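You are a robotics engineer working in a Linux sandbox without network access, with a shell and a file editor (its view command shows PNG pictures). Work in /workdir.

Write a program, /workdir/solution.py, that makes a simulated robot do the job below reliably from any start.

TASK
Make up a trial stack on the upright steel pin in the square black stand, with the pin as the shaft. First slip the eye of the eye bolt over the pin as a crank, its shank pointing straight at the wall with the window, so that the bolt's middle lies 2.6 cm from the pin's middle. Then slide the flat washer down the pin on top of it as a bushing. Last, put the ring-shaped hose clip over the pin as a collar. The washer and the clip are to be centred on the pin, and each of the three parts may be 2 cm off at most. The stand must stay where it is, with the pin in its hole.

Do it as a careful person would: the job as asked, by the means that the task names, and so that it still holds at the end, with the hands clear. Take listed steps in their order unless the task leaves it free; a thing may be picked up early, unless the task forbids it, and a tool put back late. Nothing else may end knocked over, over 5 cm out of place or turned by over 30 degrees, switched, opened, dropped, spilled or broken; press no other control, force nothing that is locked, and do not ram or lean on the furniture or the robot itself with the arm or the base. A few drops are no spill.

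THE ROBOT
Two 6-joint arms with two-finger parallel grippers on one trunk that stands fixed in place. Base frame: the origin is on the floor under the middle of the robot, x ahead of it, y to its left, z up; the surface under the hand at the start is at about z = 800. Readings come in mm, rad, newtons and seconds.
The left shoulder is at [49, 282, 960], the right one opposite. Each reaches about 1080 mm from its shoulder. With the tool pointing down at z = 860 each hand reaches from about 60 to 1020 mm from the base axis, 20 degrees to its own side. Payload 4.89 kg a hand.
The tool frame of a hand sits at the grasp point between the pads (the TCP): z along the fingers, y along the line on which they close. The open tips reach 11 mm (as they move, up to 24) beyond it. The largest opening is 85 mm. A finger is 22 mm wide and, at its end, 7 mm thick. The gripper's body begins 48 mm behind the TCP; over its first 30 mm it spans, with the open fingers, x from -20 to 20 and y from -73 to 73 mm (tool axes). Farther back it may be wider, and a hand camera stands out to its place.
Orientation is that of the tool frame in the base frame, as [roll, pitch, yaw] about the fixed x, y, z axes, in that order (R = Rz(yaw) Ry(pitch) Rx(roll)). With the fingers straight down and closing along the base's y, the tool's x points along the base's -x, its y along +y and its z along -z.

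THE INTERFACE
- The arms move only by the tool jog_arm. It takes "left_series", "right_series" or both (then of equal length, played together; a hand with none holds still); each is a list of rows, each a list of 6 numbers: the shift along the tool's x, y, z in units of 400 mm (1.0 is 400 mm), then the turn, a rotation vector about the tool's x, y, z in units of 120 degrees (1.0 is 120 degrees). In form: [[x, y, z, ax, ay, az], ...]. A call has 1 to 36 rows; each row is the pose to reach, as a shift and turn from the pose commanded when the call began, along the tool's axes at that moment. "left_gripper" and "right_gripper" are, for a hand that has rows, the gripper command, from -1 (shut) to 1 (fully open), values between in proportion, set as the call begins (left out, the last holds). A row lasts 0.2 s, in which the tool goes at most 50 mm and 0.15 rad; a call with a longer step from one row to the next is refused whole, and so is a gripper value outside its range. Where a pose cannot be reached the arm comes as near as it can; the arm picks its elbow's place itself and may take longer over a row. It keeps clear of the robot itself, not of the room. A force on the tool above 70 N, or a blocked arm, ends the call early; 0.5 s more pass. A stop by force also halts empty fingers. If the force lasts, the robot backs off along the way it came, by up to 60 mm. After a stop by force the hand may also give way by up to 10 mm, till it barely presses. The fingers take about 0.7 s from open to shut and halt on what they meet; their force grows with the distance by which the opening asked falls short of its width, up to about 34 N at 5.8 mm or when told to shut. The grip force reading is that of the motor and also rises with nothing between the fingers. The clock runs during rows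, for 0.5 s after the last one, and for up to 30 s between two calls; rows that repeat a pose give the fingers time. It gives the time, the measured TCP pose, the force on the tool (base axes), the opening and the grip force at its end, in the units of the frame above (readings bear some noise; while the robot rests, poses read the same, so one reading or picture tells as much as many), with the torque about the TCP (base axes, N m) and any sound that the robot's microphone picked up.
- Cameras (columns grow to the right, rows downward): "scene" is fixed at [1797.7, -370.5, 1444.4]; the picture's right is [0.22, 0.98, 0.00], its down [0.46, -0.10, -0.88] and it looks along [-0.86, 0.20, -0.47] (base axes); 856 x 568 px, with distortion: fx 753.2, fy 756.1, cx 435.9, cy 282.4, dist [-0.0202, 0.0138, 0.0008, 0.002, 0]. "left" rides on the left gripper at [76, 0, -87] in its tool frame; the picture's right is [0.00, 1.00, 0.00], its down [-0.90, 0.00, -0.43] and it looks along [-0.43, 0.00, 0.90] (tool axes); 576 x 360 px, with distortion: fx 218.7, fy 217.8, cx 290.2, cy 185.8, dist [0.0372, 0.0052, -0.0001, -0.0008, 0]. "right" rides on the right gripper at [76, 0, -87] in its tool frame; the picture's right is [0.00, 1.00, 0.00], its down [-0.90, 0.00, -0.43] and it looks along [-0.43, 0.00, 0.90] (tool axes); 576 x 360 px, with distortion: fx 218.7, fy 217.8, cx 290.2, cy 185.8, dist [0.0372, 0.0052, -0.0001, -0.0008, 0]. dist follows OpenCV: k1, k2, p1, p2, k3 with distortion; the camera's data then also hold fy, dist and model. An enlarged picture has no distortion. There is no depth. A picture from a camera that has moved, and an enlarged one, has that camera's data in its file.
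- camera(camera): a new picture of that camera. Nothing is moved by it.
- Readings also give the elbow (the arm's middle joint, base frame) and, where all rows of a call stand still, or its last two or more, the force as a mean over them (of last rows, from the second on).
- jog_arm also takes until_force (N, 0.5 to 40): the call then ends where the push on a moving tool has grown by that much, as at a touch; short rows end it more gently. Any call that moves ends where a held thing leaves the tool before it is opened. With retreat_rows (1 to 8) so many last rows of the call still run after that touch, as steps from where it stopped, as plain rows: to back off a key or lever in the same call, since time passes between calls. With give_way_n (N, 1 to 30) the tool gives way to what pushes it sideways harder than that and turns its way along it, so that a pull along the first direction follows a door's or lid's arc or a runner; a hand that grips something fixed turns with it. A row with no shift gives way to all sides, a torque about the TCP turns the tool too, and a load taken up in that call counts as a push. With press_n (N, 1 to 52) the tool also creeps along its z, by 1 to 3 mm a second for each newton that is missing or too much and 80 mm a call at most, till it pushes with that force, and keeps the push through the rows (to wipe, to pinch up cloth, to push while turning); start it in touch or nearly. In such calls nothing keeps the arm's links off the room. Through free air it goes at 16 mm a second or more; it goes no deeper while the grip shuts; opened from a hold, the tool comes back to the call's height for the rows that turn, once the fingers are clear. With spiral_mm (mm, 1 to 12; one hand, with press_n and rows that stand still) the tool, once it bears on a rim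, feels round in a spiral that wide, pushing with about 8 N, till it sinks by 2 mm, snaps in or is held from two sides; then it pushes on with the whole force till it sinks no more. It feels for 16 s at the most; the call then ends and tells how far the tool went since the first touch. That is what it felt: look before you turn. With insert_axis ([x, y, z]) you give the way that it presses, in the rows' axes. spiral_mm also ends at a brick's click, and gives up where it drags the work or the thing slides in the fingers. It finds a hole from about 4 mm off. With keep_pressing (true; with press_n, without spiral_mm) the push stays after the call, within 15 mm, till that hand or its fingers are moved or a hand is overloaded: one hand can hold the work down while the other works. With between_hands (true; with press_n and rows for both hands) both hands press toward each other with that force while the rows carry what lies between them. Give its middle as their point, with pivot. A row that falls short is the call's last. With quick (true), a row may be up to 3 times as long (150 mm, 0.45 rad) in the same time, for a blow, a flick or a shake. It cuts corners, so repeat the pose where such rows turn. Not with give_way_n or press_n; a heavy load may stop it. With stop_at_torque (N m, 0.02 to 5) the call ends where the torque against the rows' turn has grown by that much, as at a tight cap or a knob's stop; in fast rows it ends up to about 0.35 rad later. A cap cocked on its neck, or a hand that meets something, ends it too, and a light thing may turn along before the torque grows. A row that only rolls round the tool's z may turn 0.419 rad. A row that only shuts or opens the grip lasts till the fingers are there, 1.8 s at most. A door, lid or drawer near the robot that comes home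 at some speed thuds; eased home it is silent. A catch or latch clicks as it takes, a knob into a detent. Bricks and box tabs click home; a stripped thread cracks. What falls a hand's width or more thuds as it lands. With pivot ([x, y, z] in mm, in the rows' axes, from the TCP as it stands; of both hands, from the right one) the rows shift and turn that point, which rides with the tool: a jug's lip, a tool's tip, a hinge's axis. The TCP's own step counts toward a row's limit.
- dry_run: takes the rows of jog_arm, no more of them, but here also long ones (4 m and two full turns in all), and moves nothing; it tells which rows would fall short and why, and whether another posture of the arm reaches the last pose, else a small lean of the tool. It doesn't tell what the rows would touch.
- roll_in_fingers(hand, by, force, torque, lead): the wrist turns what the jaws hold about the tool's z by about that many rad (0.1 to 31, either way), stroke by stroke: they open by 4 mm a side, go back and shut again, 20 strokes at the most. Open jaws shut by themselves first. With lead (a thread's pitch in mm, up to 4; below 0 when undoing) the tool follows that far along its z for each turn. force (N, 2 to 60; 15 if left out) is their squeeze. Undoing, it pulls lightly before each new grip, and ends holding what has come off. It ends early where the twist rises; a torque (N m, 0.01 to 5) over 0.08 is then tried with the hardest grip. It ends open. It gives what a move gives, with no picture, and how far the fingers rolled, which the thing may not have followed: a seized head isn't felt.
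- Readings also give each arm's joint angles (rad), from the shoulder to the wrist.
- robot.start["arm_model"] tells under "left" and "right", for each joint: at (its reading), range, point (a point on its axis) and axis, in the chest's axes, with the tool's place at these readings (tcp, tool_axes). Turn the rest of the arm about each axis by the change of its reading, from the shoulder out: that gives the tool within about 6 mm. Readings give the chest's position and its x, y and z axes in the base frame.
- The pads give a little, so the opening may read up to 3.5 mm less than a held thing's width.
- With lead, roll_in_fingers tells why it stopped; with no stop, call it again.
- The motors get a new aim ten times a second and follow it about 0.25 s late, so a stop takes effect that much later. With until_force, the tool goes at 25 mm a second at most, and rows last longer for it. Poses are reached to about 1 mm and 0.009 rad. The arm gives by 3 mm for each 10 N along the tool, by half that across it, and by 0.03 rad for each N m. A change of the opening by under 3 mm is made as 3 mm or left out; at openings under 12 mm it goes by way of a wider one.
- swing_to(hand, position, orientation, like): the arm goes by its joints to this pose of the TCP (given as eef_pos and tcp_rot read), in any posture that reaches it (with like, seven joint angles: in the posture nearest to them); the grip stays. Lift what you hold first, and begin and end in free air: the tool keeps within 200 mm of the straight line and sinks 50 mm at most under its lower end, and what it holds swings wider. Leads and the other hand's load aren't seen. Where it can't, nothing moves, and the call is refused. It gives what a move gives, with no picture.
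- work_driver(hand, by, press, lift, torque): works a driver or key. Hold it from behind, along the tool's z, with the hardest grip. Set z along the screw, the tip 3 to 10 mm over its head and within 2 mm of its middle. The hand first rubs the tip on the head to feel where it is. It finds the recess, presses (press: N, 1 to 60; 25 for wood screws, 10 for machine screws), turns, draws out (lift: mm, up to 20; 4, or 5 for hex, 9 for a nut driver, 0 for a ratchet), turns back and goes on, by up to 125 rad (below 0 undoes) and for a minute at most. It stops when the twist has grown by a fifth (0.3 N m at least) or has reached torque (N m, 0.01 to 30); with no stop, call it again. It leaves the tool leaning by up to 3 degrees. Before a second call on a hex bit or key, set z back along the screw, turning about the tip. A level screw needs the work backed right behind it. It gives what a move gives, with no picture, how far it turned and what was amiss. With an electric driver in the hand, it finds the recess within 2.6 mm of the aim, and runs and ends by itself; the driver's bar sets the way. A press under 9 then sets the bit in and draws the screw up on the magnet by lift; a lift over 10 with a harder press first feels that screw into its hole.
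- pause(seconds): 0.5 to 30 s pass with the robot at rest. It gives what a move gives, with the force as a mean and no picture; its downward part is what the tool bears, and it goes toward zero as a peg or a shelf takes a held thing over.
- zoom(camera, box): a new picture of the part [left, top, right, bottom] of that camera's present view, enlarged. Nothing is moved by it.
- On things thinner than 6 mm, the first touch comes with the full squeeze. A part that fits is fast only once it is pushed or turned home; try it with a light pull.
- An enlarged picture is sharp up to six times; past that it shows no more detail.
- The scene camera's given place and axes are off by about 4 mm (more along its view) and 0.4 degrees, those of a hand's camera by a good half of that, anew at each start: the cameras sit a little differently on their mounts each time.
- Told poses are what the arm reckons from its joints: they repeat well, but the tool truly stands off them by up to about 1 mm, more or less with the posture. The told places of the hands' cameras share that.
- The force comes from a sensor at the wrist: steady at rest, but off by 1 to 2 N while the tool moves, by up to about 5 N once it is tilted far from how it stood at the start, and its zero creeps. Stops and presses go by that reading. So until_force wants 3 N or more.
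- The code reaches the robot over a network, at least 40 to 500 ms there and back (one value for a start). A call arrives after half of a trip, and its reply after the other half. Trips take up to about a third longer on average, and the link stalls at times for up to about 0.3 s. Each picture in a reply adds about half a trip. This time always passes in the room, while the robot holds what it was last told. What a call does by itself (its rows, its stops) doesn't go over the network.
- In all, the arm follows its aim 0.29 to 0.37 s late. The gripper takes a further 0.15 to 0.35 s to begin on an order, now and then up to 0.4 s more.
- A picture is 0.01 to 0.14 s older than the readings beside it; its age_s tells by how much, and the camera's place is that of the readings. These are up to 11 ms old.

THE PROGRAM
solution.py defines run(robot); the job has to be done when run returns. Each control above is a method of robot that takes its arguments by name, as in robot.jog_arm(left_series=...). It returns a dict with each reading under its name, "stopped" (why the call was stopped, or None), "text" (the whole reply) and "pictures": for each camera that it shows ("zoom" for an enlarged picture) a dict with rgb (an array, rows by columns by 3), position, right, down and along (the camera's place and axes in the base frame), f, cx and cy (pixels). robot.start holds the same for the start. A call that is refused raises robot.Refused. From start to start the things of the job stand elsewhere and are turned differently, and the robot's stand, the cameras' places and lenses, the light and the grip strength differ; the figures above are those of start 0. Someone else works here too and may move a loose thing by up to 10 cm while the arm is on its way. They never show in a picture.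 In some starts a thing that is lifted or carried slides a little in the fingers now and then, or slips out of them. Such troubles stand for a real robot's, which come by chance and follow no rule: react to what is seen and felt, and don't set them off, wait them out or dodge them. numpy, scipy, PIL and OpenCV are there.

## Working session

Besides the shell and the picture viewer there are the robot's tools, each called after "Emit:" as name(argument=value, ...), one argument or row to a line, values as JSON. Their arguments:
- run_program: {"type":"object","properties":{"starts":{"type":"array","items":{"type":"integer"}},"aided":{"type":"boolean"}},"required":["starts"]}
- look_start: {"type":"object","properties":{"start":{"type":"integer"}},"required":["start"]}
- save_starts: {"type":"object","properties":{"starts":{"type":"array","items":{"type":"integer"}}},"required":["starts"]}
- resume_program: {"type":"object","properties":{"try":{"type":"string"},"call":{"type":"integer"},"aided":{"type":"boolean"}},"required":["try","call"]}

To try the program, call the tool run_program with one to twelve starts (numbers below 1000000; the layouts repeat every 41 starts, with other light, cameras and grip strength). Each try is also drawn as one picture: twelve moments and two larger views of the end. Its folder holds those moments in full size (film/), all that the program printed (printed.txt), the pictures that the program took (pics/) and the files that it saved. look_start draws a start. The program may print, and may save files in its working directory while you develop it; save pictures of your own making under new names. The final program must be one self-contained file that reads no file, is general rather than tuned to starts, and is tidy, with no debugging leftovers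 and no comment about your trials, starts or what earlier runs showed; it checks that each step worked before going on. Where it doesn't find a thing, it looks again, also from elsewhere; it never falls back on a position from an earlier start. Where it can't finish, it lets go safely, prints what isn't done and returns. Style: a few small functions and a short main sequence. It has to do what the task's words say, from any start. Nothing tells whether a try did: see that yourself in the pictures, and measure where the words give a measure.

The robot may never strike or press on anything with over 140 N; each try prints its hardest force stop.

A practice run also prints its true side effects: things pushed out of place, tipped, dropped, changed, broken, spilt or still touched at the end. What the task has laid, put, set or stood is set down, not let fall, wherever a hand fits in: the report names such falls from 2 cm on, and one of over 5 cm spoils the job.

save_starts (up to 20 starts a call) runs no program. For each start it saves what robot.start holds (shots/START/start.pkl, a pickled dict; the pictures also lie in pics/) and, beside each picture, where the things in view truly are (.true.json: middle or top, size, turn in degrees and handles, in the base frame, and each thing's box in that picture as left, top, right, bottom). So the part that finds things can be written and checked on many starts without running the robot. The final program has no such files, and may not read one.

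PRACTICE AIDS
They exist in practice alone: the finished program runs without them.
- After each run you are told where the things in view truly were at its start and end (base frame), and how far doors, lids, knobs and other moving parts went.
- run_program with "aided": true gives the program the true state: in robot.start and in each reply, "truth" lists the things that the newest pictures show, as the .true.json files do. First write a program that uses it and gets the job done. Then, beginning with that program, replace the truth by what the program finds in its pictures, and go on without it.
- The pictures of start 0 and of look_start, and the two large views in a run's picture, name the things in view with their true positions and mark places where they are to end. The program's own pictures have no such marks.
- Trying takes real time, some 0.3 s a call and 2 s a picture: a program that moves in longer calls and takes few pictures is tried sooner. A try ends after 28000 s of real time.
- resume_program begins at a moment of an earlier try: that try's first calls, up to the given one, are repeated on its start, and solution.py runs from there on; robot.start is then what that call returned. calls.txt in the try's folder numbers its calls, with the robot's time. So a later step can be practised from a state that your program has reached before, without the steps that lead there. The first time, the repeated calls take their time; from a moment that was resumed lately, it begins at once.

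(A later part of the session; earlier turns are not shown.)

```bash
cd /workdir && ls && ls runs | tail -30 && cat main.py
```

```text
arm.py
base.py
dev.py
devhelp.py
e1.txt
e2.txt
e3.pkl
e_.py
ed.py
ev1.py
ev10.py
ev11.py
ev12.py
ev2.py
ev3.py
ev4.py
ev5.py
ev6.py
ev7.py
ev8.py
ev9.py
exp1.py
inj.py
inj2.py
job1.py
kin.py
main.py
main_v1.py
main_v2.py
main_v3.py
main_v4.py
mont.py
percep.py
pics
r3.py
runs
sheet.py
shots
show.py
solution.py
st.sh
start0
tab.py
x1.py
018_start10
018_start59
018_start60
019_start41
019_start42
019_start43
019_start45
019_start47
019_start48
019_start49
019_start51
019_start52
019_start54
019_start56
019_start60
020_start85
020_start88
020_start89
020_start92
020_start97
020_start98
021_start82
021_start88
021_start89
021_start98
022_start82
022_start87
022_start88
022_start89
022_start98
"""Stack an eye bolt, a washer and a hose clip on the upright pin of a stand.

Lengths are in mm and angles in rad, in the base frame unless said otherwise.
"""
from collections import namedtuple
from itertools import islice, product

import cv2
import numpy as np
from scipy.spatial import cKDTree
from scipy.spatial.transform import Rotation

deg = np.radians
UP = np.array([0.0, 0.0, 1.0])


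# ---------------------------------------------------------------- geometry

def towards(angle):
    return np.array([np.cos(angle), np.sin(angle), 0.0])


def bearing(vector):
    return np.arctan2(vector[1], vector[0])


def wrapped(angle):
    return (angle + np.pi) % (2 * np.pi) - np.pi


def at_height(point, z):
    return np.array([point[0], point[1], z])


def apart(a, b):
    """Distance as seen from above."""
    return np.linalg.norm((a - b)[..., :2], axis=-1)


def turned(points, angle):
    return points @ np.array([towards(angle), towards(angle + np.pi / 2), UP])


def patch(x0, x1, y0, y1, z=0.0, step=1.0):
    """Points that fill a level rectangle."""
    return np.mgrid[x0:x1 + step / 2:step, y0:y1 + step / 2:step, z:z + 0.5].reshape(3, -1).T


def disc(centre, radius, step):
    grid = patch(-radius, radius, -radius, radius, step=step)
    return centre + grid[apart(grid, 0) <= radius]


def circle(radius, z, tube=0.0, facing=0, count=36):
    """Outline rows: point, tangent, the side it is seen from (0: any), offset to a tube's silhouette."""
    out = np.array([towards(a) for a in np.linspace(0, 2 * np.pi, count, endpoint=False)])
    return np.column_stack([radius * out + z * UP, np.cross(UP, out), facing * out, np.full(count, tube)])


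def rotation(angle, axis):
    return Rotation.from_rotvec(angle * axis).as_matrix()


def tilted(outline, matrix):
    return np.column_stack([(outline[:, :9].reshape(-1, 3) @ matrix.T).reshape(-1, 9), outline[:, 9]])


# ---------------------------------------------------------------- the room and the parts

WINDOW = deg(-90)                # the wall with the window is on the robot's right
THREADING = WINDOW + np.pi       # the hand's heading at the pin
BENCH = 800.0
STAND_TOP = BENCH + 18
EYE_TOP = STAND_TOP + 8
PIN_TOP = BENCH + 54
STAND_HALF = 45.0
STAND_HOLES = patch(-26, 26, -26, 26, step=52)
PIN_OUTLINE = np.vstack([circle(4.4, -0.6, 0.6), circle(4.7, -0.2), circle(4.4, 0), circle(4.15, 0),
                         [[0, 0, z, *UP, 0, 0, 0, side] for z in range(-12, 0, 2) for side in (5, -5)]])
SEARCH_SPOTS = [np.array([x, y + shift, BENCH])
                for x, shift in ((660, 0), (840, 60), (1020, 0)) for y in (-390, -150, 90, 330)]

# ring: outline of the ring; lug: points on what sticks out of it; radius: of the ring;
# height: up to which the pads get a hold; width: between the pads; offset: from the pads to the ring's middle;
# seat: height it is set down at; headings: of a hand that can grip it, in degrees from the lug;
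# patch: a free place for it on the stand, from the pin toward the stand's middle and to one side.
Part = namedtuple("Part", "name ring lug radius height width squeeze offset seat headings patch")
BOLT = Part("eye bolt", np.vstack([circle(12, 4, tube, count=28) for tube in (4, 3, 1, -1, -3, -4)]),
            lug=patch(20, 66, -4, 4, 4), radius=16, height=4, width=8, squeeze=8, offset=30,
            seat=STAND_TOP, headings=[180], patch=(50, 0))
WASHER = Part("washer", np.vstack([circle(12, 2.5), circle(12, 0, facing=1, count=18),
                                   circle(6.5, 2.5), circle(6.5, 0, facing=-1, count=18)]),
              lug=np.empty((0, 3)), radius=12, height=2.5, width=24, squeeze=4, offset=0,
              seat=EYE_TOP, headings=range(0, 360, 15), patch=(38, 32))
CLIP = Part("hose clip", np.vstack([circle(21, 12), circle(20.2, 12), circle(20.6, 0)]),
            lug=patch(24, 29, -9, 15, 7), radius=21, height=12, width=42, squeeze=6, offset=0,
            seat=EYE_TOP, headings=[0, 180], patch=(35, 41))
PARTS = (BOLT, WASHER, CLIP)

Pose = namedtuple("Pose", "centre angle")     # of a part: under its ring's middle, and its lug's bearing
Fit = namedtuple("Fit", "place score")
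FAINT_FIT, GOOD_FIT, CLEAR_FIT = 0.06, 0.3, 0.55


class Failed(Exception):
    """A step could not be done."""


# ---------------------------------------------------------------- seeing

def projection(picture):
    lens = np.array([[picture["f"], 0, picture["cx"]], [0, picture["f"], picture["cy"]], [0, 0, 1]])
    return lens @ [picture["right"], picture["down"], picture["along"]]


class View:
    """An enlarged picture whose edge directions are compared with outlines of known shape."""

    def __init__(self, picture, point, camera_shift):
        self.eye, self.matrix = picture["position"] + camera_shift, projection(picture)
        self.scale = picture["f"] / np.linalg.norm(point - self.eye)
        self.grey = cv2.GaussianBlur(np.float32(picture["rgb"]).mean(axis=2), (0, 0), max(0.7, 0.15 * self.scale))
        edges = self.squared_slope(self.grey)
        self.edges = edges / (abs(edges) + 36 + 4 * np.median(abs(edges)))
        crisp = self.squared_slope(self.grey - cv2.GaussianBlur(self.grey, (0, 0), 0.8 * self.scale))
        self.crisp = crisp / (abs(crisp) + 36 + 4 * np.median(abs(crisp))) ** 0.9      # soft shadows left out
        self.busy = abs(self.edges) ** 3

    def squared_slope(self, image):
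        """Squaring drops an edge's sign: bare steel may be lighter or darker than its ground."""
        return ((cv2.Scharr(image, -1, 1, 0) + 1j * cv2.Scharr(image, -1, 0, 1)) * self.scale / 32) ** 2

    def pixels(self, points):
        p = (points - self.eye) @ self.matrix.T
        return (p[..., 0] + 1j * p[..., 1]) / p[..., 2]

    def sample(self, image, points, blur):
        """The image, blurred by so many mm, where the points show; 0 outside the picture."""
        at = self.pixels(points)
        flat = np.resize(at, (at.size // 1000 + 1, 1000))
        image = cv2.GaussianBlur(np.float32(np.dstack([image.real, image.imag])), (0, 0), blur * self.scale)
        values = cv2.remap(image, np.float32(flat.real), np.float32(flat.imag), cv2.INTER_LINEAR)
        return np.resize(values[..., 0] + 1j * values[..., 1], at.shape)

    def agreement(self, field, outline, places, blur):
        """How well the edges follow the outline, for each place and each visible point of it."""
        visible = ((self.eye - places.mean(axis=0) - outline[:, :3]) * outline[:, 6:9]).sum(axis=1) >= 0
        points, along, _, tube = np.split(outline[visible], [3, 6, 9], axis=1)
        points = places[:, None] + points
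        side = np.cross(along, self.eye - points)
        points = points + tube * side / (np.linalg.norm(side, axis=2, keepdims=True) + 1e-9)
        across = 1j * (self.pixels(points + 0.1 * along) - self.pixels(points)) + 1e-9
        return (self.sample(field, points, blur) * across.conj() / across).real

    def fits(self, outline, places, slack=9):
        """Distinct places for the outline near the given ones, best first, scored by how its worse half fits."""
        if len(places) > 3000:
            busy = self.sample(self.busy, places, 10).real
            places = places[busy >= min(0.01, busy.max())]
        scores = [self.agreement(self.edges, outline, some, 0.5).clip(max=0.5).mean(axis=1)
                  for some in np.array_split(places, len(places) // 3000 + 1)]
        places = places[np.argsort(-np.concatenate(scores))]
        while len(places):
            best, places = places[0], places[apart(places, places[0]) > 25]
            for radius, step, blur in ((slack, 0.45, 0.35), (0.6, 0.06, 0.2)):
                near = disc(best, radius, step)
                best = near[np.argmax(self.agreement(self.crisp, outline, near, blur).mean(axis=1))]
            agree = np.sort(self.agreement(self.edges, outline, disc(best, 0.5, 0.25), 0.2).max(axis=0))
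            yield Fit(best, agree[:len(agree) // 2].mean())

    def fit(self, outline, place, radius):
        return next(self.fits(outline, disc(place, radius, 1)))

    def fit_pin(self, top, radius):
        return next(self.fits(PIN_OUTLINE, disc(top, radius, 0.5), slack=1.35))

    def fit_swivelled(self, outline, centre, pivot, axis):
        """The same for a ring that may have tipped about an axis through the pivot; in doubt, by less."""
        fits = {}
        for tilt in deg(range(-18, 19, 6)):
            swivel = rotation(tilt, axis)
            fits[tilt] = self.fit(tilted(outline, swivel), pivot + swivel @ (centre - pivot), 5)
        return fits[max(fits, key=lambda tilt: fits[tilt].score - 0.35 * abs(tilt))]

    def fit_propped(self, part, places, side):
        """The best fit of a ring that may be tipped up to face about that side: the fit, its bearing and its tilt."""
        found = []
        for facing, tilt in product(side + deg(range(-45, 46, 15)), deg([0, *range(20, 91, 10)])):
            tip = rotation(tilt, towards(facing + np.pi / 2))
            fit = next(self.fits(tilted(part.ring, tip), places + part.radius * np.sin(tilt) * UP, slack=1.35))
            if tip[:, 2] @ (self.eye - fit.place) > 0.3 * np.linalg.norm(self.eye - fit.place):      # not edge-on
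                found.append((fit, facing, tilt))
        return max(found, key=lambda one: one[0].score)

    def recognise(self, part, fit):
        """The part's pose if the ring fits well and has the part's lug, else None."""
        if fit.score < GOOD_FIT:
            return None
        if not len(part.lug):
            return Pose(fit.place, 0.0)
        angles = deg(np.arange(360))
        busy = self.sample(self.busy, fit.place + [turned(part.lug, a) for a in angles], 0.5).real.mean(axis=1)
        return Pose(fit.place, angles[np.argmax(busy)]) if busy.max() > 0.2 else None

    def brightness(self, points):
        return self.sample(self.grey, points, 0.3).real

    def find_stand(self, spot):
        """The pose of a dark square of the stand's size near the spot, or None."""
        corner = at_height(spot - 250, STAND_TOP)
        plan = self.brightness(corner + patch(0, 499, 0, 499)).reshape(500, 500).T
        dark = cv2.morphologyEx(np.uint8(plan < 0.55 * np.percentile(self.grey, 80)), cv2.MORPH_OPEN, np.ones((9, 9)))
        for contour in cv2.findContours(dark, cv2.RETR_LIST, cv2.CHAIN_APPROX_SIMPLE)[0]:
            (x, y), sides, angle = cv2.minAreaRect(contour)
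            filled = cv2.contourArea(cv2.convexHull(contour)) > 0.82 * np.prod(sides)
            if filled and np.allclose(sides, 2 * STAND_HALF + 4, atol=12):
                return Pose(corner + [x, y, 0], deg(angle))
        return None


# ---------------------------------------------------------------- moving

class Arm:
    """One arm, steered by a point that rides with the hand (focus, in tool axes).

    The hand points down, its camera on the side given by the heading, and leans
    away from the arm's base only as far as the reach demands.
    """
    TIP = np.array([0.0, 0.0, 24.0])
    HEEL = np.array([-11.0, 0.0, 24.0])      # the fingertips' lowest edge when the camera leans out
    STRETCH, SIDESTEP, WRIST, HAND = 810.0, 130.0, 100.0, 266.0
    UPRIGHT_REACH, FULL_REACH = 905.0, 1086.0

    def __init__(self, robot, name):
        self.robot, self.name, self.reply = robot, name, robot.start
        self.base = np.add(robot.start["chest position"], robot.start["arm_model"][name]["point"][0])
        self.inward = -np.sign(self.base[1])
        self.focus = self.TIP
        picture = robot.start["pictures"][name]
        self.camera_place = (picture["position"] - self.read("eef_pos")) @ self.axes
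        self.camera_matrix, self.camera_size = projection(picture) @ self.axes, picture["rgb"].shape[1::-1]
        self.camera_shift = np.zeros(3)
        self.pin = None                      # the pin's top as this arm measures it

    def read(self, what):
        return np.array(self.reply[f"{self.name}_{what}"])

    @property
    def axes(self):
        return Rotation.from_euler("xyz", self.read("tcp_rot")).as_matrix()

    @property
    def point(self):
        return self.read("eef_pos") + self.axes @ self.focus

    def in_tool(self, points):
        return (points - self.read("eef_pos")) @ self.axes

    def outward(self, point):
        return towards(self.heading_for(point))

    def lean_for(self, tip):
        """The least lean with which the fingertips get there, else the one that gets nearest."""
        lean = deg(np.arange(0, 54, 0.5))
        wrist = np.maximum(apart(tip, self.base) - 0.98 * self.HAND * np.sin(lean), self.SIDESTEP)
        out = np.sqrt(wrist ** 2 - self.SIDESTEP ** 2) - self.WRIST * np.cos(lean)
        rise = tip[2] - self.base[2] + self.HAND * np.cos(lean) - self.WRIST * np.sin(lean)
        return lean[np.argmin(np.maximum(np.hypot(out, rise), self.STRETCH))]

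    def roll_for(self, point, heading):
        """The last joint's angle, counted from the gap between its two stops."""
        return (self.inward * (heading - bearing(point - self.base)) + deg(8)) % (2 * np.pi)

    def heading_for(self, point, roll=deg(18)):
        """The heading at that roll; by default with the camera on the far side."""
        return bearing(point - self.base) + self.inward * (roll - deg(8))

    def leaning(self, point, lean):
        return rotation(lean, np.cross(self.outward(point), UP))

    def row(self, point, roll, lean):
        axes = self.leaning(point, lean) @ turned(np.diag([1, -1, -1]), self.heading_for(point, roll)).T
        turn = Rotation.from_matrix(self.axes.T @ axes).as_rotvec()
        return np.r_[self.in_tool(point - axes @ self.focus) / 400, turn / deg(120)]

    def jog(self, rows, opening=None, **options):
        if opening is not None:
            options[f"{self.name}_gripper"] = opening / 42.5 - 1
        self.reply = self.robot.jog_arm(**{f"{self.name}_series": np.array(rows).tolist()}, **options)
        return not self.reply["stopped"]

    def move(self, point, heading=None, least_lean=0.0, step=35.0, **options):
        """Take the focus straight to the point; False if the move was stopped."""
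        start = self.point
        lean = np.arcsin(self.axes[:, 2] @ self.outward(start))
        facing = bearing(self.leaning(start, -lean) @ self.axes[:, 0])
< truncated lines 372-534 >
... pose of a part that is yet to be stacked and points on everything else near it, if it lies flat."""
        for spot, view in self.scan(self.last_seen.get(part.name, self.pin), 135):
            arm, places = self.arms[0], self.ground(disc(spot, 220, 1.5))
            off_pin = places[apart(places, self.pin) > 24]
            for other in self.waiting[1:]:
                if (fit := next(view.fits(other.ring, off_pin))).score > GOOD_FIT:
                    self.last_seen[other.name] = fit.place
            for fit in islice(view.fits(part.ring, places if part is BOLT else off_pin), 5):
                if pose := fit.score > FAINT_FIT and arm.inspect(part, fit.place):
                    if apart(pose.centre, spot) > 60:
                        view = arm.look_down_on(pose.centre, 135)
                        pose = arm.inspect(part, pose.centre) or pose
                    self.last_seen[part.name] = pose.centre
                    return pose, self.clutter(view, part, pose)
        return None, None

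    def clutter(self, view, part, pose):
        if pose.centre[2] > BENCH:
            return cKDTree((disc(self.pin, 16, 2) if part is BOLT else footprint(BOLT, Pose(self.pin, WINDOW)))[:, :2])
        places = disc(pose.centre, 280, 1.5)
        places = places[view.sample(view.busy, places, 1).real > 0.3]
        own = cKDTree(footprint(part, pose)[:, :2]).query(places[:, :2])[0] < 4 + part.radius / 2
        seen = places[~(own | self.arms[0].hides(places) | (self.off_stand(places) < 20))]
        stand = disc(self.stand.centre, 2 * STAND_HALF, 1)
        return cKDTree(np.vstack([seen, stand[self.off_stand(stand) < -2]])[:, :2])

    def free_patch(self, part, near):
        """From the pin to the nearest place on the stand that has room for the part and the fingers."""
        middle = bearing(self.stand.centre - self.pin)
        side = wrapped(bearing(near - self.pin) - middle)
        return turned(np.array([part.patch[0], np.copysign(part.patch[1], side), 0]), middle)


def footprint(part, pose):
    return np.vstack([disc(pose.centre, part.radius, 2), pose.centre + turned(part.lug, pose.angle)])


def clearance(clutter, points):
    return clutter.query(points[:, :2])[0].min()


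# ---------------------------------------------------------------- getting a part to where it can be gripped

def slide_goal(bench, arm, part, pose, clutter, beyond):
    """A free place within upright reach to which the arm can draw the part, and how poor a choice that is."""
    def cost(goal):
        way = np.linspace(pose.centre, goal, 20)[2:]
        brushes_stand = bench.off_stand(way).min() < min(part.radius + 10, bench.off_stand(pose.centre))
        way = np.vstack([way, way + beyond * outward])
        too_far = max(0, apart(goal, arm.base) + part.offset - arm.UPRIGHT_REACH) + max(0, bench.pin[0] - 150 - goal[0])
        room = 20 * min(clearance(clutter, way), part.radius + 18) + 3 * min(clearance(clutter, goal[None]), 65)
        return apart(goal, pose.centre) + 4 * too_far - room + 1000 * brushes_stand
    goals, outward = disc(pose.centre, 260, 13), arm.outward(pose.centre)
    length, pull = apart(goals, pose.centre), (pose.centre - goals) @ outward
    goal = min(goals[(length > 25) & ((beyond < 0) | (pull > 0.85 * length))], key=cost)
    return goal, cost(goal)


def plan_slide(bench, part, pose, clutter):
    """The arm, the goal, and how far beyond the ring's middle the fingers pull: astride behind it, else inside it."""
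    plans = []
    for arm in bench.arms:
        outward, spare = arm.outward(pose.centre), arm.FULL_REACH - apart(pose.centre, arm.base)
        x, y, _ = turned(footprint(part, pose) - pose.centre, -bearing(outward)).T
        behind = x[abs(y) > 0.75 * part.radius].max() + part.height + 1
        beyond = behind if part is not BOLT and behind < spare else min(-1.5, spare)
        hook = pose.centre + beyond * outward
        wrist_hits_pin = arm.lean_for(hook + 8 * UP) > deg(41) and apart(hook - 290 * outward, bench.pin) < 65
        if beyond > -part.radius and not wrist_hits_pin:
            goal, cost = slide_goal(bench, arm, part, pose, clutter, beyond)
            plans.append((cost + 200 * (beyond < 0) + 200 * (spare < 0), arm, goal, beyond))
    if not plans:
        raise Failed(f"the {part.name} is out of reach")
    return min(plans, key=lambda plan: plan[0])[1:]


def slide_clear(bench, part, pose, clutter):
    """Draw the part over the bench with the fingertips to where it can be gripped."""
    arm, goal, beyond = plan_slide(bench, part, pose, clutter)
    bench.calibrated(arm).focus = Arm.HEEL
    outward, lean = arm.outward(pose.centre), deg(30)
    above = pose.centre + min(beyond, 0) * outward + 28 * UP
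    arm.move(above - 30 * outward + 65 * UP, arm.heading_for(above), lean, opening=2 * part.radius + 25)
    arm.move(above, least_lean=lean)
    close = arm.look(pose.centre, part.radius + 20).fit(part.ring, pose.centre, 8)
    if close.score < GOOD_FIT:
        return
    hook, end = close.place + beyond * outward, goal + beyond * arm.outward(goal)
    arm.grip(1.75 * part.radius if beyond > 0 else 0)
    arm.move(hook + 20 * UP, arm.heading_for(hook), lean)
    z = arm.feel_down(hook - 4 * UP, least_lean=lean) - 0.5
    if z < hook[2] + 14:
        arm.move(at_height(hook, z), least_lean=lean)
        arm.move(at_height(end, z), arm.heading_for(end), lean, step=8)
        if beyond > 0:
            arm.grip(part.width + 6)
        bench.last_seen[part.name] = goal


def nudge_clear(bench, part, pose):
    """With shut fingertips on or in its ring, shift a part that has fallen on the stand to the free patch."""
    arm = bench.calibrated(bench.nearest(pose.centre))
    arm.focus = Arm.TIP
    arm.move(at_height(pose.centre, PIN_TOP + 10), THREADING, opening=70)
    ring, score = arm.look(pose.centre, part.radius + 20).fit(part.ring, pose.centre, 2)
    if score < FAINT_FIT:
        return
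    lift, play = (3, 9) if part is CLIP else (-0.6, 0)      # the stand itself is never rubbed
    goal = arm.pin + bench.free_patch(part, ring)
    arm.grip(0)
    z = arm.feel_down(ring - 4 * UP) + lift
    if z < STAND_TOP + 12:
        arm.move(at_height(ring, z))
        arm.move(at_height(goal + play * towards(bearing(goal - ring)), z), step=4)


def lay_flat(bench, part, near):
    """Look along the stand's sides for the part propped up there, and brush it off; False if it is not there."""
    for side in bench.sides(near):
        wall = at_height(bench.stand.centre + STAND_HALF * towards(side), BENCH)
        arm = bench.calibrated(bench.nearest(wall))
        arm.focus = Arm.TIP
        arm.move(at_height(wall + 45 * towards(side), PIN_TOP + 15), side, opening=85)
        places = wall + turned(patch(-6, 32, -56, 56, step=1.15), side)
        fit, facing, tilt = arm.look(wall + 15 * towards(side), 80).fit_propped(part, places, side)
        if fit.score > GOOD_FIT and tilt > 0:
            behind = at_height(fit.place - (part.radius * np.cos(tilt) + 19) * towards(facing), STAND_TOP)
            arm.move(at_height(behind, PIN_TOP + 10), side, opening=0)
            if arm.feel_down(behind) < EYE_TOP + 3:
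                arm.move(arm.point + 2 * UP)
                arm.move(arm.point + (2 * part.radius + 25) * towards(facing), side, step=4)
                bench.last_seen[part.name] = arm.point
                return True
            arm.rise(PIN_TOP + 15)
    return False


def locate(bench, part):
    """The part's pose and the clutter around it; a part propped up on the stand is laid flat first."""
    for _ in range(4):
        near = bench.last_seen.get(part.name, bench.pin)
        pose, clutter = bench.find(part)
        flat = pose and (pose.centre[2] > BENCH or bench.off_stand(pose.centre) > part.radius - 3)
        if flat or not lay_flat(bench, part, near):
            break
    if not pose:
        raise Failed(f"the {part.name} is not to be seen")
    return pose, clutter


# ---------------------------------------------------------------- stacking

def plan_grip(bench, part, pose, clutter):
    """The arm and heading for an upright grip with room for the fingers, if there is one."""
    depth, most_lean = (11, deg(9)) if pose.centre[2] > BENCH else (20, deg(3.2))
    finger = patch(-11, 11, 0, depth) + [-part.offset, part.width / 2, 0]
    fingers = np.vstack([finger, finger * [1, -1, 1]])
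    plans = []
    for arm in bench.arms:
        for heading in pose.angle + deg(part.headings):
            room = clearance(clutter, pose.centre + turned(fingers, heading))
            lean = arm.lean_for(pose.centre - part.offset * towards(heading))
            roll = arm.roll_for(pose.centre, heading)
            gap = lean * abs(turned(arm.outward(pose.centre), -heading)) @ [11, part.width, 0]      # under a pad
            if room > 2 and lean < most_lean and gap < 0.6 * part.height and deg(15) < roll < deg(345):
                tilt, turn = lean + arm.lean_for(bench.pin), abs(roll - arm.roll_for(bench.pin, THREADING))
                plans.append((30 * tilt + turn / 3 + (arm.pin is None) / 2 - min(room, 12) / 2, arm, heading))
    return min(plans, key=lambda plan: plan[0])[1:] if plans else (None, None)


def pick_up(arm, part, pose, heading):
    """Look once more from close by, then grip the part; False if it is not in the hand."""
    arm.focus = Arm.TIP + [part.offset, 0, 0]
    arm.move(at_height(pose.centre, PIN_TOP + 25), heading, opening=part.width + 30)
    arm.move(pose.centre + 28 * UP, heading)
    close = arm.inspect(part, pose.centre)
    if not close or abs(wrapped(close.angle - pose.angle)) > deg(20):
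        return False
    heading += wrapped(close.angle - pose.angle)
    arm.move(close.centre + 18 * UP, heading, step=3, opening=part.width + 11)
    if arm.feel_down(close.centre - 8 * UP, heading=heading) > close.centre[2] + 2.5 + part.height / 4:
        return False
    if close.centre[2] > BENCH and part is not WASHER:      # keep the fingertips from rubbing the stand
        arm.move(arm.point + 2.5 * UP)
    arm.grip(part.width - part.squeeze)
    if not arm.holds(part):
        arm.grip(part.width + 11)
        return False
    return True


def way_to_stand(bench, arm, part):
    """Points and headings that take the gripped part to just over the free patch: low, and square across the edge."""
    start, heading, z = arm.point, bearing(arm.axes[:, 0]), STAND_TOP + 16
    end = arm.pin + bench.free_patch(part, start)
    if start[2] > STAND_TOP - 9:
        way = [(start, heading), (end, heading), (end, THREADING)]
        z = PIN_TOP + 10 if part is BOLT else z
    else:
        out = towards(bench.sides(start)[0])
        clear = bench.stand.centre @ out + STAND_HALF + 33 + part.offset      # from here on it can be turned
        away, gate = (point + max(0, clear - point @ out) * out for point in (start, end))
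        way = [(away, heading), (gate, THREADING), (end, THREADING)]
    return [(at_height(point, z), heading) for point, heading in way]


def carry(arm, part, way):
    return all(arm.move(point, heading, step=25) and arm.holds(part) for point, heading in way)


def aim(arm, part, gripped):
    """Measure the pin's top and the held ring side by side; the ring becomes the focus. False if it sits badly."""
    if not arm.sees_pin():
        return False
    pads = arm.read("eef_pos") + arm.axes @ Arm.TIP
    ring, centre = tilted(part.ring, arm.axes @ gripped.T), pads + part.offset * arm.axes[:, 0]
    fit = arm.look(centre, part.radius + 12).fit_swivelled(ring, centre, pads, arm.axes[:, 1])
    if fit.score > GOOD_FIT:
        arm.focus = arm.in_tool(fit.place)
    return fit.score > GOOD_FIT or part is CLIP      # the clip is wide enough to go on unmeasured


def thread(arm, part, gripped):
    """Bring the held part over the pin and down to its seat; True once it is there."""
    beside = at_height(arm.point, PIN_TOP + (5 if part is WASHER else 11))
    for nudge in (0, 0, 0.8, -0.8):
        if not aim(arm, part, gripped):
            break
        over = arm.pin + nudge * towards(THREADING)
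        way = [(point, THREADING) for point in (beside, at_height(over, beside[2]), over + 3 * UP)]
        if not carry(arm, part, way):
            break
        if arm.feel_down(at_height(over, part.seat - 2), heading=THREADING) < part.seat + 10:
            return True
        if not carry(arm, part, way[1::-1]):
            break
    return False


def is_seated(arm, part):
    """Seen down the pin: does the part lie around it, and the bolt's shank point at the window?"""
    seat = at_height(arm.pin, part.seat)
    view = arm.look(seat, part.radius + 18 + part.offset)
    fit = view.fit_swivelled(part.ring, seat, seat, arm.axes[:, 1])
    pose = view.recognise(part, fit)
    if pose and part is BOLT:
        return fit.score > CLEAR_FIT and abs(wrapped(pose.angle - WINDOW)) < deg(12)
    if pose and part is WASHER:      # it covers the gap in the bolt's eye, which is darker than the stand
        return (view.brightness(pose.centre + circle(7.7, 2)[:, :3]) < np.percentile(view.grey, 20)).mean() < 0.25
    return bool(pose)


def put_on_pin(bench, arm, part):
    """Thread the gripped part, or else lay it down; True if it is then seen on the pin."""
    gripped, way = arm.axes, way_to_stand(bench, arm, part)
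    balked = not (carry(arm, part, way) and thread(arm, part, gripped)) and arm.holds(part)
    if balked:
        arm.feel_down(at_height(arm.point, BENCH - 5))
    bench.last_seen[part.name], at_pin = arm.point, not balked and apart(arm.point, arm.pin) < 20
    arm.let_go()
    return any(bench.check_pin(bench.calibrated(arm), back) and at_pin and is_seated(arm, part) for back in (70, 85))


def stack(bench, part):
    """Put one part on the pin, starting over whenever it has been moved, missed or lost."""
    misses = 0
    for _ in range(20):
        pose, clutter = locate(bench, part)
        arm, heading = plan_grip(bench, part, pose, clutter)
        if not arm or misses == 2:
            misses = 0
            if pose.centre[2] > BENCH:
                nudge_clear(bench, part, pose)
            else:
                slide_clear(bench, part, pose, clutter)
        elif not pick_up(bench.calibrated(arm), part, pose, heading):
            misses += 1
        elif put_on_pin(bench, arm, part):
            return
    raise Failed(f"the {part.name} could not be put on the pin")


def run(robot):
    bench = Bench(robot)
    try:
        bench.find_pin()
        while bench.waiting:
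            stack(bench, bench.waiting[0])
            bench.waiting.pop(0)
        print("The stack is made up.")
    except (Failed, robot.Refused) as trouble:
        print(f"Not done: {', '.join(part.name for part in bench.waiting)} ({trouble}).")
        if bench.arms[0].holds(bench.waiting[0]):
            bench.arms[0].feel_down(at_height(bench.arms[0].point, BENCH))
            bench.arms[0].let_go()
    bench.arms[0].park()
```

```bash
cd /workdir && sed -n 268,445p main.py
```

```text
        return lean[np.argmin(np.maximum(np.hypot(out, rise), self.STRETCH))]

    def roll_for(self, point, heading):
        """The last joint's angle, counted from the gap between its two stops."""
        return (self.inward * (heading - bearing(point - self.base)) + deg(8)) % (2 * np.pi)

    def heading_for(self, point, roll=deg(18)):
        """The heading at that roll; by default with the camera on the far side."""
        return bearing(point - self.base) + self.inward * (roll - deg(8))

    def leaning(self, point, lean):
        return rotation(lean, np.cross(self.outward(point), UP))

    def row(self, point, roll, lean):
        axes = self.leaning(point, lean) @ turned(np.diag([1, -1, -1]), self.heading_for(point, roll)).T
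        turn = Rotation.from_matrix(self.axes.T @ axes).as_rotvec()
        return np.r_[self.in_tool(point - axes @ self.focus) / 400, turn / deg(120)]

    def jog(self, rows, opening=None, **options):
        if opening is not None:
            options[f"{self.name}_gripper"] = opening / 42.5 - 1
        self.reply = self.robot.jog_arm(**{f"{self.name}_series": np.array(rows).tolist()}, **options)
        return not self.reply["stopped"]

    def move(self, point, heading=None, least_lean=0.0, step=35.0, **options):
        """Take the focus straight to the point; False if the move was stopped."""
        start = self.point
        lean = np.arcsin(self.axes[:, 2] @ self.outward(start))
        facing = bearing(self.leaning(start, -lean) @ self.axes[:, 0])
        heading = facing if heading is None else heading
        end_lean = max(least_lean, self.lean_for(point - self.focus[0] * towards(heading)))
        first = np.r_[start, self.roll_for(start, facing), lean]
        change = np.r_[point, self.roll_for(point, heading), end_lean] - first
        turn = np.linalg.norm(change[3:]) + apart(point, start) / 500
        count = int(max(np.linalg.norm(change[:3]) / step, turn / 0.125)) + 1
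        way = np.linspace(first, first + change, count + 1)[1:]
        return all(self.jog([self.row(pose[:3], *pose[3:]) for pose in leg], **options)
                   for leg in np.array_split(way, max(count // 36, int(turn / 2.8)) + 1))

    def rise(self, z, **options):
        if self.point[2] < z - 2:
            lean = np.arcsin(self.axes[:, 2] @ self.outward(self.point))
            self.move(at_height(self.point, z), least_lean=lean, step=12, **options)

    def feel_down(self, point, **options):
        """Go down slowly to the point or the first touch; returns the height reached."""
        self.move(point, step=3, until_force=3, **options)
        return self.point[2]

    def grip(self, opening):
        self.jog(np.zeros((5, 6)), opening)

    def holds(self, part):
        return abs(self.read("width") - part.width) < 3 and self.read("grasp_force") > 1.5

    def let_go(self):
        self.grip(self.read("width") + 12)
        self.rise(PIN_TOP + 25)

    def park(self):
        rest = self.base + [450, 0, 60]
        if np.linalg.norm(self.point - rest) > 20:
            self.focus = self.TIP
            self.rise(PIN_TOP + 40)
            self.move(rest, self.heading_for(rest, deg(100)))

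    def look(self, point, radius):
        """A view of everything within the radius of the point."""
        seen = (self.in_tool(point + circle(radius, 0)[:, :3]) - self.camera_place) @ self.camera_matrix.T
        seen = seen[:, :2] / seen[:, 2:]
        low = np.clip(seen.min(axis=0), 0, np.subtract(self.camera_size, 30))
        high = np.clip(seen.max(axis=0), low + 30, self.camera_size)
        reply = self.robot.zoom(camera=self.name, box=[int(v) for v in (*low, *high)])
        return View(reply["pictures"]["zoom"], point, self.axes @ self.camera_shift)

    def look_down_on(self, spot, radius):
        self.focus = self.TIP
        self.rise(PIN_TOP + 30)
        self.move(spot + 200 * UP - 90 * self.outward(spot), self.heading_for(spot), deg(20), opening=85)
        return self.look(spot, radius)

    def hides(self, points):
        """Which points the wide open hand may hide from its own camera."""
        x, y, z = (self.in_tool(points) - self.camera_place).T
        return ((x < -0.62 * z) & (abs(y) > 0.36 * z)) | (x < -1.4 * z)

    def inspect(self, part, place):
        """The part's pose from a picture of just that place, or None if it is not there."""
        view = self.look(place + 5 * UP, part.radius + 22 + part.offset)
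        return view.recognise(part, view.fit(part.ring, place, 8))

    def sees_pin(self):
        """Look whether the pin is still in its place, and take that place anew."""
        fit = self.look(self.pin, 22).fit_pin(self.pin, 12)
        if fit.score > GOOD_FIT:
            self.pin = fit.place
        return fit.score > GOOD_FIT

    def calibrate(self, guess):
        """Look at the pin's top from three sides and solve for its place and the camera's shift on its mount."""
        self.focus, self.camera_shift = self.TIP, np.zeros(3)
        terms, seen = [], []
        self.move(guess + 70 * UP, self.heading_for(guess, deg(70)), opening=60)
        for roll, back in ((70, 70), (70, 0), (220, 10)):
            heading = self.heading_for(guess, deg(roll))
            self.move(guess + 25 * UP - back * towards(heading), heading)
            view = self.look(guess, 22)
            top, score = view.fit_pin(guess, 15)
            if score < GOOD_FIT:
                return False
            ray = top - view.eye
            terms.append(np.c_[np.eye(2), -np.c_[np.eye(2), -ray[:2] / ray[2]] @ self.axes])
            seen.extend(top[:2])
        solution = np.linalg.lstsq(np.vstack(terms), seen, rcond=None)[0]
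        if abs(np.vstack(terms) @ solution - seen).max() > 1 or np.linalg.norm(solution[2:]) > 14:
            return False
        self.pin, self.camera_shift = at_height(solution, PIN_TOP), solution[2:]
        return True


# ---------------------------------------------------------------- the bench

class Bench:
    """Both arms and what has been seen so far."""

    def __init__(self, robot):
        self.arms = [Arm(robot, "right"), Arm(robot, "left")]      # the one in use comes first
        self.stand = self.pin = None
        self.waiting, self.last_seen = list(PARTS), {}

    def use(self, arm):
        if arm is not self.arms[0]:
            self.arms.reverse()
        self.arms[1].park()
        return arm

    def nearest(self, point):
        return min(self.arms, key=lambda arm: apart(point, arm.base))

    def calibrated(self, arm):
        self.use(arm)
        if arm.pin is None and not (arm.calibrate(self.pin) or arm.calibrate(self.pin)):
            raise Failed(f"the {arm.name} hand does not see the pin")
        return arm

    def scan(self, near, radius):
        """Views from above, first of one place and then of all the bench around it."""
        for spot in [at_height(near, BENCH)] + sorted(SEARCH_SPOTS, key=lambda spot: apart(spot, near)):
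            arm = self.use(min(self.arms, key=lambda arm: max(apart(spot, arm.base), 1020)))
            yield spot, arm.look_down_on(spot, radius)

    def off_stand(self, points):
        """How far outside the stand's edge the points are."""
        beyond = abs(turned(points - self.stand.centre, -self.stand.angle)[..., :2]) - STAND_HALF
        return apart(beyond.clip(min=0), 0) + np.minimum(beyond.max(axis=-1), 0)

    def sides(self, near):
        """The bearings of the stand's four sides, the nearest first."""
        sides = self.stand.angle + deg([0, 90, 180, 270])
        return sorted(sides, key=lambda side: towards(side) @ (self.stand.centre - near))

    def ground(self, points):
        """The points let down on the bench or the stand."""
        return np.c_[points[:, :2], np.where(self.off_stand(points) < 0, STAND_TOP, BENCH)]

    def find_pin(self):
        for spot, view in self.scan(np.mean(SEARCH_SPOTS, axis=0), 190):
            stand, arm = view.find_stand(spot), self.arms[0]
            stand = stand and (view := arm.look_down_on(stand.centre, 110)).find_stand(stand.centre)
            if not stand:
                continue
            shaft = patch(-3, 3, -3, 3) + np.linspace(0, (STAND_TOP - PIN_TOP) * UP, 8)[:, None]
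            tops = at_height(stand.centre, PIN_TOP) + turned(STAND_HOLES, stand.angle)
            for top in sorted(tops, key=lambda top: -view.brightness(top + shaft).mean()):
                if arm.calibrate(top):
                    self.pin, self.stand = arm.pin, Pose(stand.centre + arm.pin - top, stand.angle)
                    self.arms[1].pin = None
                    return
```

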